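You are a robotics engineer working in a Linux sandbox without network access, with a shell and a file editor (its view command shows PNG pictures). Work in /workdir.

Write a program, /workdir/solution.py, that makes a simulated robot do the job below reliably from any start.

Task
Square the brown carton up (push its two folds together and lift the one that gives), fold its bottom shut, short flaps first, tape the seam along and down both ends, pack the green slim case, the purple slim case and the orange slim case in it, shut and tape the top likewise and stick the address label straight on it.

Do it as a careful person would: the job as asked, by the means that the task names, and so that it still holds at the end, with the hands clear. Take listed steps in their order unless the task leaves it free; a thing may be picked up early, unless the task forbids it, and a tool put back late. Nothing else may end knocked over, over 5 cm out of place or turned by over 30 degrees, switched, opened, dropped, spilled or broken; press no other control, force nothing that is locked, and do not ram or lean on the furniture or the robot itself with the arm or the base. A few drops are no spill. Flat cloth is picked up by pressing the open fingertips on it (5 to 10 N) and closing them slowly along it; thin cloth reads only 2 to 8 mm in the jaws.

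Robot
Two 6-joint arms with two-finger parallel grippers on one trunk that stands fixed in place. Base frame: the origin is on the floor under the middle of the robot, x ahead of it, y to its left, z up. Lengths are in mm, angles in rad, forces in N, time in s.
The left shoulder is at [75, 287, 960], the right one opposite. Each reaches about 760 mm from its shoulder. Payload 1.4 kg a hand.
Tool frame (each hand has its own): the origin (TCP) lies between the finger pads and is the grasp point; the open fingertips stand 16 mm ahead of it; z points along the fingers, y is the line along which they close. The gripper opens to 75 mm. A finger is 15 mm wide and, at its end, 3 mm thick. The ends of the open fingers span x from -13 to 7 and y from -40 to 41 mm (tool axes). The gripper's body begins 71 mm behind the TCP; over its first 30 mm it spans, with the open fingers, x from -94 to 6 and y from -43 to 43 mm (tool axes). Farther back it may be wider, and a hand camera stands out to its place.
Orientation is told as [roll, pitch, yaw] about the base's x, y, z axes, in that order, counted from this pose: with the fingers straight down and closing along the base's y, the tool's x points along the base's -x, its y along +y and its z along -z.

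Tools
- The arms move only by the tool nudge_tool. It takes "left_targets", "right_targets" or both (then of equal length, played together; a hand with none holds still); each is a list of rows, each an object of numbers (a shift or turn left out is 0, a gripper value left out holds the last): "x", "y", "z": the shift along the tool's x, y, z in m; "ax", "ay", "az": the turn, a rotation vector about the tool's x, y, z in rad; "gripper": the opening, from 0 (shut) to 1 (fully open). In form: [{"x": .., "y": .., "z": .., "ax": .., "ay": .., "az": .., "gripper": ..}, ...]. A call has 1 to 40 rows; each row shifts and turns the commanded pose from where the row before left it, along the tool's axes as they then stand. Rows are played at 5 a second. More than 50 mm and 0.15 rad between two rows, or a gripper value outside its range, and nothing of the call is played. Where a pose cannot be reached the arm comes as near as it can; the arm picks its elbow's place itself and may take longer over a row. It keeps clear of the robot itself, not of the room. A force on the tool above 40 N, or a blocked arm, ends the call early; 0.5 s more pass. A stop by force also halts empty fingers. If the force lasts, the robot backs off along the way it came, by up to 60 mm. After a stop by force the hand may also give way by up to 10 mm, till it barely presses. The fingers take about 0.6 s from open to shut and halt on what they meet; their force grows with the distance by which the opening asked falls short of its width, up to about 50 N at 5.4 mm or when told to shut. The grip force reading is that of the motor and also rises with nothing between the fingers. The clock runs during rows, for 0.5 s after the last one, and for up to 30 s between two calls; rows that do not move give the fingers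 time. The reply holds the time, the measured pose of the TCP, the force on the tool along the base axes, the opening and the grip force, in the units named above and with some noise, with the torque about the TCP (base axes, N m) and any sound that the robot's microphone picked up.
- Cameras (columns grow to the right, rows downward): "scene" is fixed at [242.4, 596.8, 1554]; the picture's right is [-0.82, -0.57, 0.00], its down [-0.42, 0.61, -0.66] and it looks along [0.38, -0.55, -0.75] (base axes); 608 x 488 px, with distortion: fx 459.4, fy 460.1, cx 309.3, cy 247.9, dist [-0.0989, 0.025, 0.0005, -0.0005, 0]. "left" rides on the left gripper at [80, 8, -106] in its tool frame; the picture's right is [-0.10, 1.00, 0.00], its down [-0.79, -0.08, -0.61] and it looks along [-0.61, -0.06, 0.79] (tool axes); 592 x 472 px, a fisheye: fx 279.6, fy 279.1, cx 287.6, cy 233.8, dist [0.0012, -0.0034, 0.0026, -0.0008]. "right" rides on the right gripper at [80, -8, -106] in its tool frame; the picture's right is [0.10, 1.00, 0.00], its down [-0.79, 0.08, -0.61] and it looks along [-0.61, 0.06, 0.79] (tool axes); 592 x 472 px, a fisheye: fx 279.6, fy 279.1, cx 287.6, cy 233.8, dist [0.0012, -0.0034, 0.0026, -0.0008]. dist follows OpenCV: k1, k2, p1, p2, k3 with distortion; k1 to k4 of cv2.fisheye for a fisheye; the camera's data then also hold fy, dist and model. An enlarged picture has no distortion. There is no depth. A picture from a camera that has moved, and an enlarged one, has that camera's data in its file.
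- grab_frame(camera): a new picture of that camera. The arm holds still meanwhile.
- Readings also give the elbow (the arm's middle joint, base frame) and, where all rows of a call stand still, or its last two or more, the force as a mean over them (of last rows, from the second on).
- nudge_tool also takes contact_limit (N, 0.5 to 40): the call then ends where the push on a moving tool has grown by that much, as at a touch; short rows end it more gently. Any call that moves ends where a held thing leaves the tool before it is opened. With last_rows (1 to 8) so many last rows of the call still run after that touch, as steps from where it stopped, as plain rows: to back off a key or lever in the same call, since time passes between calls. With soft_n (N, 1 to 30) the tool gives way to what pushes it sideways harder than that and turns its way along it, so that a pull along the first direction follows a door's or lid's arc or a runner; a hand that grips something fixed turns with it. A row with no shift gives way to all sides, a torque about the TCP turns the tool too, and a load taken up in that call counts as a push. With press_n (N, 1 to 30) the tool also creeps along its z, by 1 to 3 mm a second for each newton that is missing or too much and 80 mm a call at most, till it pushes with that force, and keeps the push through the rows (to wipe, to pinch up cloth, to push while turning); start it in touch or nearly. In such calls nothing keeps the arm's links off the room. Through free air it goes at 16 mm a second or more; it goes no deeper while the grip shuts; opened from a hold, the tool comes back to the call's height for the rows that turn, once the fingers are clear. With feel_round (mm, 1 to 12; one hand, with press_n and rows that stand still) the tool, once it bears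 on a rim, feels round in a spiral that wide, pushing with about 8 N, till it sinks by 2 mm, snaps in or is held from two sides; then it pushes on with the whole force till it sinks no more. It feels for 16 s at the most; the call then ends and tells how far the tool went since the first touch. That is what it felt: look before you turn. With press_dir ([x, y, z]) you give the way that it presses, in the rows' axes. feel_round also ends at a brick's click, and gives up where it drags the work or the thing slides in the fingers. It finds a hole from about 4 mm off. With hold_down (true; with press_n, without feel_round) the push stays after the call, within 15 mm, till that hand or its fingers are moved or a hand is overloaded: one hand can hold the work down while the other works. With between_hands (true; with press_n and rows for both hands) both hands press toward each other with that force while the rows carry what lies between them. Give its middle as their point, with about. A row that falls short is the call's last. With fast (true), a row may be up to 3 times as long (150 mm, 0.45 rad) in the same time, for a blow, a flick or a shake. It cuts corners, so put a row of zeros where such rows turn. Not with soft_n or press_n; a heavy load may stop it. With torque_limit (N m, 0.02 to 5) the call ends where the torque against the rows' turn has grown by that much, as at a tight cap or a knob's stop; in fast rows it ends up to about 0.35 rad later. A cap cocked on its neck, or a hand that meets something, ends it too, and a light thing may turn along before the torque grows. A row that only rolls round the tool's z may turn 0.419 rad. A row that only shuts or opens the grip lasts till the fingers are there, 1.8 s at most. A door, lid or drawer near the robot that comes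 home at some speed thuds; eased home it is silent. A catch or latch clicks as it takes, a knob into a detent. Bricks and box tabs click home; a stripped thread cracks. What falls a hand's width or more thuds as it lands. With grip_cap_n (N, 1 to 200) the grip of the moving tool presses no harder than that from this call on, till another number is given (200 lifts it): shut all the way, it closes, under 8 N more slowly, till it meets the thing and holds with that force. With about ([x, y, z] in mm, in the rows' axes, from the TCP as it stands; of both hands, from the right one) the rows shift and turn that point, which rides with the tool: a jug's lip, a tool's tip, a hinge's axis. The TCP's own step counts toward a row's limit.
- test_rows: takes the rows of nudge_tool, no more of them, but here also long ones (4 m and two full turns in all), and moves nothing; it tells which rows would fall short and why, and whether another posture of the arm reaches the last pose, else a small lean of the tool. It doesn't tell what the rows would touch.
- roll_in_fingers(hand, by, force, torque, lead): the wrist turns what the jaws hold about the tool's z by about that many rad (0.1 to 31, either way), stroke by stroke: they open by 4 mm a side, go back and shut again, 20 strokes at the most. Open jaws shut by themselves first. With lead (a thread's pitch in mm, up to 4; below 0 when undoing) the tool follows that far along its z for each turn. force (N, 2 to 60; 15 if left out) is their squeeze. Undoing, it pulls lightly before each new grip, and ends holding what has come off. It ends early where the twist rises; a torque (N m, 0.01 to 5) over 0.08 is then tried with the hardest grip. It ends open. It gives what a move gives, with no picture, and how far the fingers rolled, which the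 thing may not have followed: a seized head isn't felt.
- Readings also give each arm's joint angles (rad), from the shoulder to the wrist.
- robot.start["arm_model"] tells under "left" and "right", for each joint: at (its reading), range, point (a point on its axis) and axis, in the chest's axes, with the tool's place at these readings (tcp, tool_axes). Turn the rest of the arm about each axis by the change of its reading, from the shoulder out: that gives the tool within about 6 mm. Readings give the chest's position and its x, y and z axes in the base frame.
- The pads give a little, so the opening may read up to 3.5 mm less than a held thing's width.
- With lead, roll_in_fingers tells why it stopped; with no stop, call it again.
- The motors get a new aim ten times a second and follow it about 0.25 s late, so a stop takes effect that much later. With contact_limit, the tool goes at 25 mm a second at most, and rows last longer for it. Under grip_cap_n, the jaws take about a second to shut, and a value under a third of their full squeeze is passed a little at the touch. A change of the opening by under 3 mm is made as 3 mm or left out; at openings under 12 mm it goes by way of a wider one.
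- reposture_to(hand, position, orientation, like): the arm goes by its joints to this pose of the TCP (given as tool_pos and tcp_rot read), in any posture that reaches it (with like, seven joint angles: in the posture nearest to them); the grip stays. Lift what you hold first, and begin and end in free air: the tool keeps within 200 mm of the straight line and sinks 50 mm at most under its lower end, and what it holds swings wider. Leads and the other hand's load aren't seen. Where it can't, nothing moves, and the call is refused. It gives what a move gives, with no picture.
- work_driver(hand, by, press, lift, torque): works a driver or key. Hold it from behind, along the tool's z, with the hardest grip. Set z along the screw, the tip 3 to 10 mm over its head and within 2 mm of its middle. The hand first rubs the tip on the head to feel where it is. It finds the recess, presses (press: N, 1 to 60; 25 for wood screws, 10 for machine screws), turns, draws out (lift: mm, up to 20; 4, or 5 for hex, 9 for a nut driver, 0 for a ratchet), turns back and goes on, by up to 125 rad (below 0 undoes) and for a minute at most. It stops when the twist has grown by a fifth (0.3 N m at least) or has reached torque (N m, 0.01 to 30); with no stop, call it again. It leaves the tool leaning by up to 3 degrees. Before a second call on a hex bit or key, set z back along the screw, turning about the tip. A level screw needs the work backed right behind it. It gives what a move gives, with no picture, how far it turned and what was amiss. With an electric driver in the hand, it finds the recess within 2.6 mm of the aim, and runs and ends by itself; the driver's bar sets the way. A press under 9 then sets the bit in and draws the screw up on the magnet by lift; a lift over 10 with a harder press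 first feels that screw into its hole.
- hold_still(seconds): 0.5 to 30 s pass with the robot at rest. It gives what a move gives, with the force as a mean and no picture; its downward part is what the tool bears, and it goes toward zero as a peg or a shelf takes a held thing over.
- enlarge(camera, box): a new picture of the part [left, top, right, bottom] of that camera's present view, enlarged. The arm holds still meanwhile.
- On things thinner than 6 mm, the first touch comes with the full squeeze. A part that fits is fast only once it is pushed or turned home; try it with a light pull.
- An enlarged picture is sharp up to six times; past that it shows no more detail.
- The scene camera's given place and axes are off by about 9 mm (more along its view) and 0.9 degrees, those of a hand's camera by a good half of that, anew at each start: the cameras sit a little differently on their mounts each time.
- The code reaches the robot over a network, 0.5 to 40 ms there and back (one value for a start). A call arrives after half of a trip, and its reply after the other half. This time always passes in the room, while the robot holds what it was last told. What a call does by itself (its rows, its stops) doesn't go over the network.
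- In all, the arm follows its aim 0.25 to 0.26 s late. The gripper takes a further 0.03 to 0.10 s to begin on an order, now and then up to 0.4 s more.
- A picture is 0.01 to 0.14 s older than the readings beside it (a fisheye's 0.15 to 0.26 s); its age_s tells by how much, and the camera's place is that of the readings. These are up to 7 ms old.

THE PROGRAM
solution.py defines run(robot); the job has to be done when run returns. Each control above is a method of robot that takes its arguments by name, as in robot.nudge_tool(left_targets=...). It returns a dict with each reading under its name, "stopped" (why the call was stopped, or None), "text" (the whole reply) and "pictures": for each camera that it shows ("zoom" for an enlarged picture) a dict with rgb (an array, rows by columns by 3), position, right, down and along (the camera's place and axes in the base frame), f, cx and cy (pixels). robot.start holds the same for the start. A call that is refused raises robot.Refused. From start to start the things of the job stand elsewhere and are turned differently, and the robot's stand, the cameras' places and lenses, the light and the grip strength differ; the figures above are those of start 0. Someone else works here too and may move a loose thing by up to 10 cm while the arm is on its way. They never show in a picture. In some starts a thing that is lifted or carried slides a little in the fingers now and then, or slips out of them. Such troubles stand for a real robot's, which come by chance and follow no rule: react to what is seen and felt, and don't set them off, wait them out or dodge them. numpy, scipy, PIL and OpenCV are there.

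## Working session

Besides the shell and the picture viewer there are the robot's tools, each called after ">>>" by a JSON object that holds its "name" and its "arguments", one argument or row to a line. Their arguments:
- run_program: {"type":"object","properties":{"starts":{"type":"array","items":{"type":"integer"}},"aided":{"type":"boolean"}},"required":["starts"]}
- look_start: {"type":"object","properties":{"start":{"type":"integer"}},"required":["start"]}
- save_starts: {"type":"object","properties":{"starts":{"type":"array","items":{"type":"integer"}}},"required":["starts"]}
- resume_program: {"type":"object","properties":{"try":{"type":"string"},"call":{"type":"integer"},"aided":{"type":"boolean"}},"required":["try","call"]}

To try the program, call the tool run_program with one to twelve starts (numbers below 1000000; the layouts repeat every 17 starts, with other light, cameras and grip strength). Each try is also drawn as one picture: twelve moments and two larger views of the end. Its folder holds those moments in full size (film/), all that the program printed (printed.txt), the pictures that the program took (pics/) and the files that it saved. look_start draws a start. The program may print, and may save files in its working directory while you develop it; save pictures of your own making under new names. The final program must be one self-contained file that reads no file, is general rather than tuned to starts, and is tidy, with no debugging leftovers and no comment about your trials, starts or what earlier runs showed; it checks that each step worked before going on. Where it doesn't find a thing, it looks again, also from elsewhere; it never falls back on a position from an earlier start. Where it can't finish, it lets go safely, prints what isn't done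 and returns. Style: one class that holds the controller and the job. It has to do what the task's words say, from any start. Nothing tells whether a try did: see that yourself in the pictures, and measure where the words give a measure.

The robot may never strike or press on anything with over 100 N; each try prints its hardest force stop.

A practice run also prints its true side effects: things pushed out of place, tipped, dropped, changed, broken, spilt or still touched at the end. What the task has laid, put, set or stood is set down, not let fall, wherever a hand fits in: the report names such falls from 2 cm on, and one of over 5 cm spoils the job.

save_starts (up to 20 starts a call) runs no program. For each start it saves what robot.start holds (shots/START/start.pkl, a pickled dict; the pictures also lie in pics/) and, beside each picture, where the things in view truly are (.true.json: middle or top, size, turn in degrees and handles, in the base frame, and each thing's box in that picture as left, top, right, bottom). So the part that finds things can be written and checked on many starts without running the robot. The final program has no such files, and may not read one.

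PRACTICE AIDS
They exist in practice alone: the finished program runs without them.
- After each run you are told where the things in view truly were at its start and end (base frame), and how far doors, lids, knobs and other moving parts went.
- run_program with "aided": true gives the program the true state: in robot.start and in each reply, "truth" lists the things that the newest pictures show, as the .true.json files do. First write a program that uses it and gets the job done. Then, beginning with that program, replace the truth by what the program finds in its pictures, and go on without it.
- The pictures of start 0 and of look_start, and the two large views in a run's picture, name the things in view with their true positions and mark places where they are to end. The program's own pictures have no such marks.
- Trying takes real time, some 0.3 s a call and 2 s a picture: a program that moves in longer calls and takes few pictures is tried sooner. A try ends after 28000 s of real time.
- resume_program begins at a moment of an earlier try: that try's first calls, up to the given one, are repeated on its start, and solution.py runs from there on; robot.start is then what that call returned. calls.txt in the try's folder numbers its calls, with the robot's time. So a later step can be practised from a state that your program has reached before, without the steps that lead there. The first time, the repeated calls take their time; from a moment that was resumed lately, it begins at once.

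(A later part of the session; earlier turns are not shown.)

View /workdir/dev/a.png

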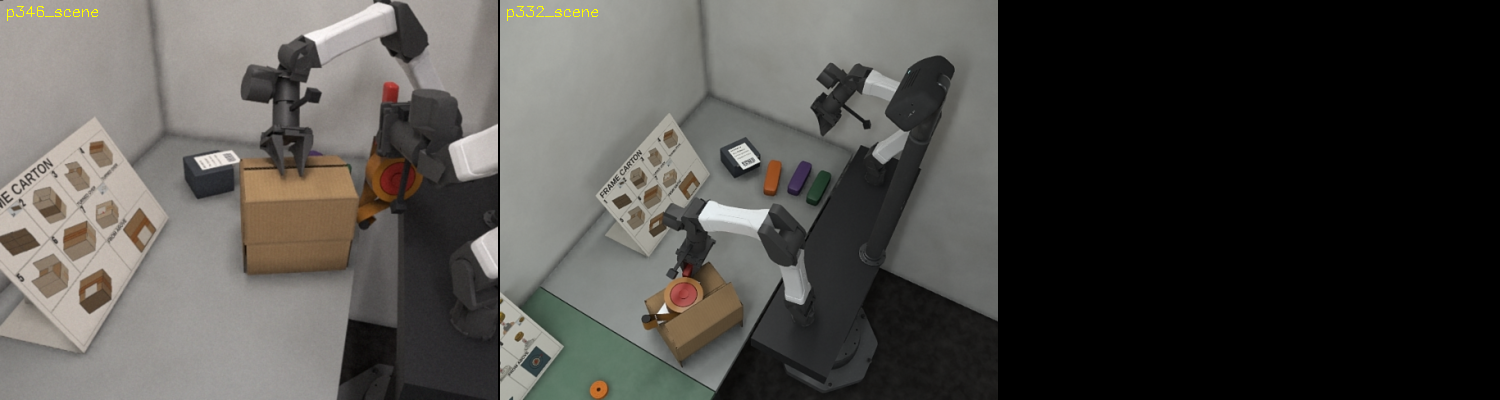

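```bash
cd /workdir; ls; wc -l src/*.py
```

```text
core.py
dev
log.txt
pics
runs
shots
solution.py
src
start0
  140 src/0_geometry.py
  142 src/1_vision.py
  240 src/2_shapes.py
  308 src/4_motion.py
   69 src/5_find.py
  233 src/6_open.py
   95 src/7_close.py
  219 src/8_tape.py
  180 src/90_pack.py
   95 src/91_label.py
   64 src/92_job.py
 1785 total
```

```bash
cd /workdir; cat src/0_geometry.py src/4_motion.py
```

```text
"""Sets up a flat carton, packs three cases into it, tapes it shut and labels it.

Lengths are in mm, forces in N, joint angles in rad and all other angles in degrees.
"""
from collections import namedtuple

import cv2
import numpy as np
from scipy.optimize import lsq_linear
from scipy.spatial.transform import Rotation

HANDS = ('left', 'right')
CAMERAS = HANDS + ('scene',)
SIDE = {'left': 1, 'right': -1}
X, Y, UP = np.eye(3)
ZERO = np.zeros(3)
FINGERS_DOWN = np.diag([-1., 1., -1.])
TABLE = 740.

# The arms: joint ranges, servo stiffness (N m/rad), and the lag that friction leaves when a joint moves up or down.
LOW = np.array([-2.583, -1.536, 0.45, -1.536, 0.22, -2.059])
HIGH = np.array([3.019, 2.059, 3.054, 1.536, 2.92, 2.059])
STIFFNESS = np.array([80., 80., 80., 10., 10., 10.])
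FRICTION_UP = np.array([7.5, 16.5, 15., 15.5, 15.5, 15.5]) / 1000
FRICTION_DOWN = np.array([-5., -21., -18., -19., -15., -12.]) / 1000
# What the motors do not read: the links' give per N m of gravity and per rad of servo lag, and the first joint's play.
SAG = np.radians([0., .05, .03, .27, .63, 1.3])
FLEX = np.array([.05, .05, .03, .11, .17, .2])
PLAY = np.array([.0022, 0., 0., 0., 0., 0.])
TIP = np.array([-1., 0., 16.])

# The tool point `at` is to be at p, with the tool's axes R, and to push with `force` there.
Aim = namedtuple('Aim', 'p R at force grip', defaults=(TIP, ZERO, None))


def vec(*values):
    return np.array(values, float)


def length(v):
    return float(np.sqrt(np.dot(v, v)))


def unit(v):
    return np.asarray(v, float) / length(v)


def cross(a, b):
    return vec(a[1] * b[2] - a[2] * b[1], a[2] * b[0] - a[0] * b[2], a[0] * b[1] - a[1] * b[0])


def cos(degrees):
    return np.cos(np.radians(degrees))


def sin(degrees):
    return np.sin(np.radians(degrees))


def heading(v):
    return float(np.degrees(np.arctan2(v[1], v[0])))


def matrix(rotation_vector):
    return cv2.Rodrigues(np.asarray(rotation_vector, float))[0]


def rotvec(R):
    return Rotation.from_matrix(R).as_rotvec()


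def turn(axis, degrees):
    return matrix(unit(axis) * np.radians(degrees))


def leaned(x, top=ZERO):
    """Tool axes with the fingers down and x along `x`, then the wrist leaned toward `top` by its length in degrees."""
    x = unit(x)
    return matrix(np.radians(cross(UP, top))) @ np.column_stack([x, cross(-UP, x), -UP])


def shifted(aim, by=ZERO, **changes):
    return aim._replace(**{'p': aim.p + by, 'grip': None, **changes})


def chain(hand, q):
    """The joints' places and axes, and the TCP with the tool's axes."""
    s = SIDE[hand]
    base = vec(60, 300 * s, 960)
    swing = matrix(UP * -s * q[0])
    upper, fore, wrist = (swing @ matrix(Y * angle) for angle in np.cumsum(q[1:4]))
    neck = wrist @ matrix(X * -s * (q[4] - np.pi / 2))
    tool = neck @ matrix(UP * -s * q[5])
    shoulder = base + 20 * swing[:, 0]
    elbow = shoulder + 264 * upper[:, 2]
    pitch = elbow + fore @ vec(-60, 0, 245)
    centre = pitch + 74 * wrist[:, 2]
    axes = [-s * UP, swing[:, 1], swing[:, 1], swing[:, 1], -s * wrist[:, 0], -s * neck[:, 2]]
    places = [base, shoulder, elbow, pitch, centre, centre]
    return np.array(places), np.array(axes), centre + tool @ vec(44, 0, 166.3), tool


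def forward(hand, q):
    return chain(hand, q)[2:]


def jacobian(hand, q, at=ZERO):
    """Motion of the tool point `at` (m) and turn of the tool per rad of each joint."""
    places, axes, p, R = chain(hand, q)
    return np.vstack([np.cross(axes, (p + R @ at - places) / 1000).T, axes.T])


def inverse(hand, p, R):
    s = SIDE[hand]
    centre = p - R @ vec(44, 0, 166.3) - vec(60, 300 * s, 960)
    yaw = np.arctan2(centre[1], centre[0])
    M = matrix(UP * -yaw) @ R
    pitch = (np.arctan2(M[0, 2], M[2, 2]) + .5) % (2 * np.pi) - .5
    side = -np.arcsin(np.clip(M[1, 2], -1, 1))
    N = matrix(X * -side) @ matrix(Y * -pitch) @ M
    out, high = np.hypot(*centre[:2]) - 20 - 74 * np.sin(pitch), centre[2] - 74 * np.cos(pitch)
    fore = np.hypot(60, 245)
    bend = np.arccos(np.clip((out ** 2 + high ** 2 - 264 ** 2 - fore ** 2) / (2 * 264 * fore), -1, 1))
    q2 = np.arctan2(out, high) - np.arctan2(fore * np.sin(bend), 264 + fore * np.cos(bend))
    q3 = bend + np.arctan2(60, 245)
    return vec(-s * yaw, q2, q3, pitch - q2 - q3, np.pi / 2 - s * side, -s * np.arctan2(N[1, 0], N[0, 0]))


def gravity(hand, q):
    """The torque of the arm's own weight on each joint."""
    places, axes, p, R = chain(hand, q)
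    centres = np.vstack([(places[1:4] + places[2:5]) / 2, places[4], p + R @ vec(-35, 0, -95)])
    weights = np.triu(np.tile(9.81 * vec(1.2, 1., .4, .4, .7), (6, 1)), -1)
    levers = (weights @ centres - weights.sum(1)[:, None] * places) / 1000
    return (np.cross(levers, -UP) * axes).sum(1)


def flex(hand, q, lag):
    """How far the links stand from where the motors read them, their fixed offsets aside."""
    return SAG * gravity(hand, q) - FLEX * lag - PLAY * np.tanh(lag / .003)


class CartonJob:
    """The controller of both arms and the job that it does."""

    def __init__(self, robot):
        self.robot = robot
        self.reading = dict(robot.start)
        self.sounds = []
        self.errors = dict(zip(CAMERAS, np.zeros(SPREAD.shape)))
        self.greys, self.places, self.twists = {}, {}, {}
        self.table, self.work, self.packing, self.room, self.gun_home = TABLE, None, None, None, None
        self.roller_at, self.aside, self.packed, self.labelled = ROLLER, 0., {}, False
        self.held, self.screens = dict.fromkeys(HANDS), []
        self.sent, self.lead, self.aim, self.wanted = {}, {}, {}, {}
        self.stand_still()

    @staticmethod
    def require(condition, trouble):
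        if not condition:
            raise RuntimeError(trouble)

    # ---- Moving the arms ----

    def call(self, control, **arguments):
        try:
            reply = getattr(self.robot, control)(**arguments)
        except self.robot.Refused as refusal:
            raise RuntimeError(f'{control} was refused: {refusal}') from None
        self.reading.update({name: value for name, value in reply.items() if name != 'pictures'})
        self.sounds += [line for line in reply['text'].split('\n') if line.startswith('heard')]
        return reply

    def motors(self, hand):
        return np.delete(self.reading[hand + '_joint angles'], 2)

    def joints(self, hand):
        """The joints' true angles."""
        q = self.motors(hand)
        return q + self.errors[hand][:6] + flex(hand, q, self.sent[hand] - q)

    def point(self, hand, at=None):
        p, R = forward(hand, self.joints(hand))
        return p + R @ (self.aim[hand].at if at is None else at)

    def opening(self, hand):
        return self.reading[hand + '_grip_width']

    def stand_still(self):
        """Takes the arms' present places as their aims, as the robot does after a stop."""
        for hand in HANDS:
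            self.sent[hand], self.lead[hand] = self.motors(hand), np.zeros(6)
            self.aim_here(hand)

    def aim_here(self, hand, force=ZERO):
        self.wanted[hand] = self.joints(hand)
        p, R = forward(hand, self.wanted[hand])
        self.aim[hand] = Aim(p + R @ TIP, R, TIP, force)

    def lag_for(self, hand, q, aim):
        """The servo lag that bears the hand's load and makes the aim's force."""
        weight, centre = WEIGHTS.get(self.held[hand], (0., ZERO))
        torque = jacobian(hand, q, aim.at)[:3].T @ aim.force + weight * jacobian(hand, q, centre)[2]
        return torque / STIFFNESS

    def joint_range(self, hand):
        return LOW + self.errors[hand][:6] + .04, HIGH + self.errors[hand][:6] - .04

    def slack(self, hand, aim):
        """How far (rad) an aim keeps inside the joints' ranges, or its camera (per 200 mm) from the robot's stand."""
        q = inverse(hand, aim.p - aim.R @ aim.at, aim.R)
        low, high = self.joint_range(hand)
        x, y, z = aim.p + aim.R @ (vec(85, 0, -126) - aim.at)
        stand = min(max(x - 190, z - 880), max(np.hypot(x - 60, abs(y) - 300) - 105, z - 1030))
        return min((q - low).min(), (high - q).min(), stand / 200)

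    def clearance(self, hand, aim, *names):
        """How far the arm at this aim keeps from these things."""
        parts = robot_parts(hand, inverse(hand, aim.p - aim.R @ aim.at, aim.R), aim.grip or 0)
        points = np.vstack([(part + part[:, None]).reshape(-1, 3) / 2 for part in parts])
        local = {name: (points - self.places[name][:3]) @ turn(UP, self.places[name][3]) for name in names}
        return min(np.maximum(low - local[name], local[name] - high).max(1).min() for name in names for low, high in BOXES[name])

    def roomiest(self, hand, aims, enough=.15):
        """The first aim with enough slack, or else the one with the most."""
        return max(aims, key=lambda aim: min(self.slack(hand, aim), enough))

    def solve(self, hand, aim, near):
        """True joint angles for an aim. Where the joints run out, the tool's axes give way before its point does."""
        q = inverse(hand, aim.p - aim.R @ aim.at, aim.R)
        low, high = self.joint_range(hand)
        if (q > low).all() and (q < high).all():
            return q
        q, weights = np.clip(near, low, high), vec(1, 1, 1, .03, .03, .03)
        for _ in range(30):
            p, R = forward(hand, q)
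            miss = np.r_[(aim.p - p - R @ aim.at) / 1000, rotvec(aim.R @ R.T)] * weights
            system = np.vstack([jacobian(hand, q, aim.at) * weights[:, None], .01 * np.eye(6)])
            bounds = np.maximum(low - q, -.2), np.minimum(high - q, .2)
            step = lsq_linear(system, np.r_[miss, np.zeros(6)], bounds, 'bvls').x
            q = q + step
            if abs(step).max() < 5e-4:
                break
        return q

    def command_for(self, hand, q, aim):
        """Motor angles that bring the joints to q against friction, load and the aim's force."""
        self.lead[hand] = np.clip(self.lead[hand] + 12 * (q - self.wanted[hand]), np.minimum(FRICTION_DOWN, self.lead[hand]),
                                  np.maximum(FRICTION_UP, self.lead[hand]))
        self.wanted[hand] = q
        lag = self.lead[hand] + self.lag_for(hand, q, aim)
        return np.clip(q - self.errors[hand][:6] - flex(hand, q, lag) + lag, LOW + .003, HIGH - .003)

    def leg(self, ends, step, swing, by_joints):
        """The motor angles of each hand on its way to its next aim."""
        starts, count = {}, 1
        for hand, end in ends.items():
            old, q = self.aim[hand], self.wanted[hand]
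            start = Aim(old.p + old.R @ (end.at - old.at), old.R, end.at, old.force)
            spin = rotvec(start.R.T @ end.R)
            travel = self.solve(hand, end, np.clip(inverse(hand, end.p - end.R @ end.at, end.R), LOW, HIGH)) - q if by_joints else 0
            starts[hand] = start, spin, q, travel
            count = max(count, length(end.p - start.p) / step, length(end.force - start.force) / 4,
                        np.degrees(max(length(spin), np.abs(travel).max())) / swing)
        count = int(np.ceil(count - 1e-6))
        for share in np.arange(1, count + 1) / count:
            row = {}
            for hand, (start, spin, q, travel) in starts.items():
                end = self.aim[hand] = ends[hand]
                aim = Aim(start.p + share * (end.p - start.p), start.R @ matrix(share * spin), end.at,
                          start.force + share * (end.force - start.force))
                q = q + share * travel if by_joints else self.solve(hand, aim, self.wanted[hand])
                row[hand] = self.command_for(hand, q, aim), end.grip
            yield row

    def rows_to(self, targets):
        """Rows for nudge_tool that lead to these motor angles, each within the tool's limits."""
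        count = 1
        while True:
            rows = {hand: [] for hand in targets}
            for hand, (q, grip) in targets.items():
                poses = [forward(hand, angles) for angles in np.linspace(self.sent[hand], q, count + 1)]
                for (p0, R0), (p1, R1) in zip(poses, poses[1:]):
                    rows[hand].append(np.r_[R0.T @ (p1 - p0) / 1000, rotvec(R0.T @ R1)].round(9))
            if all(length(row[:3]) < .049 and length(row[3:]) < .148 for hand in rows for row in rows[hand]):
                break
            count += 1
        for hand, (q, grip) in targets.items():
            self.sent[hand] = q
            opening = {} if grip is None else {'gripper': float(np.clip(grip / 75, 0, 1))}
            rows[hand] = [dict(zip(('x', 'y', 'z', 'ax', 'ay', 'az'), row.tolist()), **opening) for row in rows[hand]]
        return rows

    def move(self, left=None, right=None, step=25, swing=6, rest=1, by_joints=False, again=True, **options):
        """Takes each hand through its aim or list of aims, `step` mm and `swing` degrees a row at most."""
        ways = {hand: [way] if isinstance(way, Aim) else list(way) for hand, way in zip(HANDS, (left, right)) if way}
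        rows = {hand: [] for hand in ways}
        for i in range(max(map(len, ways.values()))):
            for targets in self.leg({hand: way[min(i, len(way) - 1)] for hand, way in ways.items()}, step, swing, by_joints):
                for hand, more in self.rows_to(targets).items():
                    rows[hand] += more
        rows = {hand: rows[hand] + [{'x': 0.}] * rest for hand in rows}
        for first in range(0, len(next(iter(rows.values()))), 40):
            reply = self.call('nudge_tool', **{hand + '_targets': rows[hand][first:first + 40] for hand in rows}, **options)
            if reply['stopped']:
                self.stand_still()
                raise RuntimeError(f"the arms were stopped: {reply['stopped']}")
            if 'out of reach' in reply['text']:
                self.regain_command(*ways)
                miss = max(length(self.point(hand, way[-1].at) - way[-1].p) for hand, way in ways.items())
                self.require(miss < (70 if again else 25), 'an arm could not reach its place')
                if again:
                    self.move(**{hand: way[-1] for hand, way in ways.items()}, step=step, rest=rest, again=False, **options)
                return

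    def regain_command(self, *hands):
        """Orders the arms to where they stand, so that their command is known again after rows that fell short."""
        for hand in hands:
            self.sent[hand], self.lead[hand] = self.motors(hand), np.zeros(6)
            self.call('reposture_to', hand=hand, position=list(self.reading[hand + '_tool_pos']),
                      orientation=list(self.reading[hand + '_tcp_rot']), like=list(self.reading[hand + '_joint angles']))
            self.aim_here(hand)

    def go(self, hand, *aims, **options):
        self.move(**{hand: aims}, **options)

    def together(self, *stages, **options):
        """Moves through stages that each hold an aim for both hands."""
        self.move(**{hand: [stage[hand] for stage in stages] for hand in stages[0]}, **options)

    def grip(self, hands, opening, cap=200):
        self.move(**{hand: shifted(self.aim[hand], grip=opening) for hand in hands}, rest=5, grip_cap_n=cap)

    def settle(self, *hands, within=1.2):
        """Corrects what friction has left of the way to the aims."""
        for _ in range(4):
            off = [hand for hand in hands if length(self.point(hand) - self.aim[hand].p) > within]
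            if not off:
                return
            for hand in off:
                miss = self.wanted[hand] - self.joints(hand)
                lead = self.lead[hand] + miss
                fresh = (miss * lead <= 0) | (abs(lead) < .006)
                lead = np.where(fresh, .7 * np.where(miss > 0, FRICTION_UP, FRICTION_DOWN), lead)
                lead = np.where(abs(miss) < .002, self.lead[hand], lead)
                self.lead[hand] = np.clip(lead, 2.2 * FRICTION_DOWN, 2.2 * FRICTION_UP)
            self.move(**{hand: shifted(self.aim[hand]) for hand in off})

    def has_arrived(self, hand, within=7):
        """Whether nothing has held the hand off its aim or above it."""
        miss = self.point(hand) - self.aim[hand].p
        return length(np.maximum(miss, (-np.inf, -np.inf, 0))) < within

    def push(self, hand):
        """The force at the aim's point that the arm exerts beyond friction and load."""
        q, aim = self.motors(hand), self.aim[hand]
        lag = self.sent[hand] - q - self.lead[hand] - self.lag_for(hand, q, aim._replace(force=ZERO))
        J = jacobian(hand, q, aim.at)[:3]
        return np.linalg.solve(J @ (J.T / STIFFNESS[:, None]), J @ lag)

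    def touch(self, aims, way, force, search=24):
        """Moves each hand on from its aim along `way` till it is held back, and presses there with `force`."""
        going = dict(aims)
        for depth in range(4, search + 1, 5):
            self.move(**{hand: shifted(aim, way * depth) for hand, aim in going.items()}, step=8)
            going = {hand: aim for hand, aim in going.items() if (self.aim[hand].p - self.point(hand)) @ way < 3.5}
            if not going:
                break
        self.require(not going, 'a hand did not meet what it reached for')
        self.move(**{hand: shifted(aim, way * ((self.point(hand) - aim.p) @ way), force=aim.force + way * force)
                     for hand, aim in aims.items()})

    def posture(self, hand, degrees, grip=0):
        return Aim(*forward(hand, np.radians(degrees)), ZERO, grip=grip)

    def park(self, *hands, grip=0):
        self.move(**{hand: self.posture(hand, SURVEY[hand][0], grip) for hand in hands}, by_joints=True)
        self.regain_command(*hands)

    # ---- Calibration ----

    def look(self, camera):
        """A new picture with the camera's true place and axes."""
        shot = dict(self.call('grab_frame', camera=camera)['pictures'][camera], camera=camera, table=self.greys.get(camera))
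        shot['arms'] = {hand: (self.joints(hand), self.opening(hand)) for hand in HANDS}
        p, R = forward('left', self.joints('left'))
        shot['screens'] = [part @ R.T + p for part in HELD_GUN] if self.held['left'] == 'tape gun' else []
        place, axes = shot['position'], np.column_stack([shot['right'], shot['down'], shot['along']])
        if camera in HANDS:
            p, R = self.reading[camera + '_tool_pos'], self.reading[camera + '_tcp_rot']
            R = Rotation.from_euler('xyz', R).as_matrix() @ FINGERS_DOWN
            place, axes = R.T @ (place - p), R.T @ axes
            shot['angles'] = self.joints(camera) - self.errors[camera][:6]
        shot['mount'] = place, Rotation.from_matrix(axes).as_matrix()
        return self.placed(shot, self.errors[camera])

    @staticmethod
    def placed(shot, error):
        p, R = forward(shot['camera'], shot['angles'] + error[:6]) if 'angles' in shot else (ZERO, np.eye(3))
        place, axes = shot['mount']
        return dict(shot, place=p + R @ (place + error[6:9]), axes=R @ matrix(error[9:12]) @ axes, stretch=error[12])

    def survey(self):
        """Pictures of the room from many postures of both arms."""
        self.park(*HANDS)
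        shots = [self.look('scene')]
        for hand in HANDS:
            for degrees in SURVEY[hand][1:]:
                self.go(hand, self.posture(hand, degrees), by_joints=True, step=45, swing=8, rest=2)
                shots.append(self.look(hand))
            self.park(hand)
        return shots

    def calibrate(self):
        """Fits the joint offsets and camera mounts so that all sightings of each landmark meet."""
        shots = self.survey()
        picture, landmark, ray = sightings(shots)
        camera = np.array([CAMERAS.index(shot['camera']) for shot in shots])
        angle = np.arccos(ray[:, 2]) + 1e-9
        free = np.flatnonzero(SPREAD)

        def errors(x):
            return np.bincount(free, x * SPREAD.flat[free], SPREAD.size).reshape(SPREAD.shape)

        def misses(x, weights):
            error = errors(x)
            views = [self.placed(shot, error[c]) for shot, c in zip(shots, camera)]
            wide = angle * (1 + error[camera[picture], 12])
            local = np.column_stack([ray[:, :2] * (np.sin(wide) / np.sin(angle))[:, None], np.cos(wide)])
            directions = (np.array([view['axes'] for view in views])[picture] @ local[:, :, None])[:, :, 0]
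            return ray_misses(np.array([view['place'] for view in views])[picture], directions, landmark, weights ** 2)

        def residuals(x, weights, scale):
            return np.r_[(misses(x, weights) * weights[:, None]).ravel() / (5 * scale), x]

        x, weights = np.zeros(len(free)), np.ones(len(ray))
        for scale in np.geomspace(.04, .002, 12):
            for _ in range(3):
                miss = np.linalg.norm(misses(x, weights), axis=1)
                weights = 1 / (1 + (miss / (2 * scale)) ** 2)
            now = residuals(x, weights, scale)
            J = np.array([residuals(x + 1e-3 * nudge, weights, scale) - now for nudge in np.eye(len(x))]).T * 1e3
            x = x - np.linalg.solve(J.T @ J, J.T @ now)
        self.require(np.median(miss) < .005, 'the cameras could not be calibrated')
        self.errors = dict(zip(CAMERAS, errors(x)))
        for hand in HANDS:
            self.aim_here(hand)
        self.greys = {camera: table_colour(self.look(camera)) for camera in CAMERAS}
```

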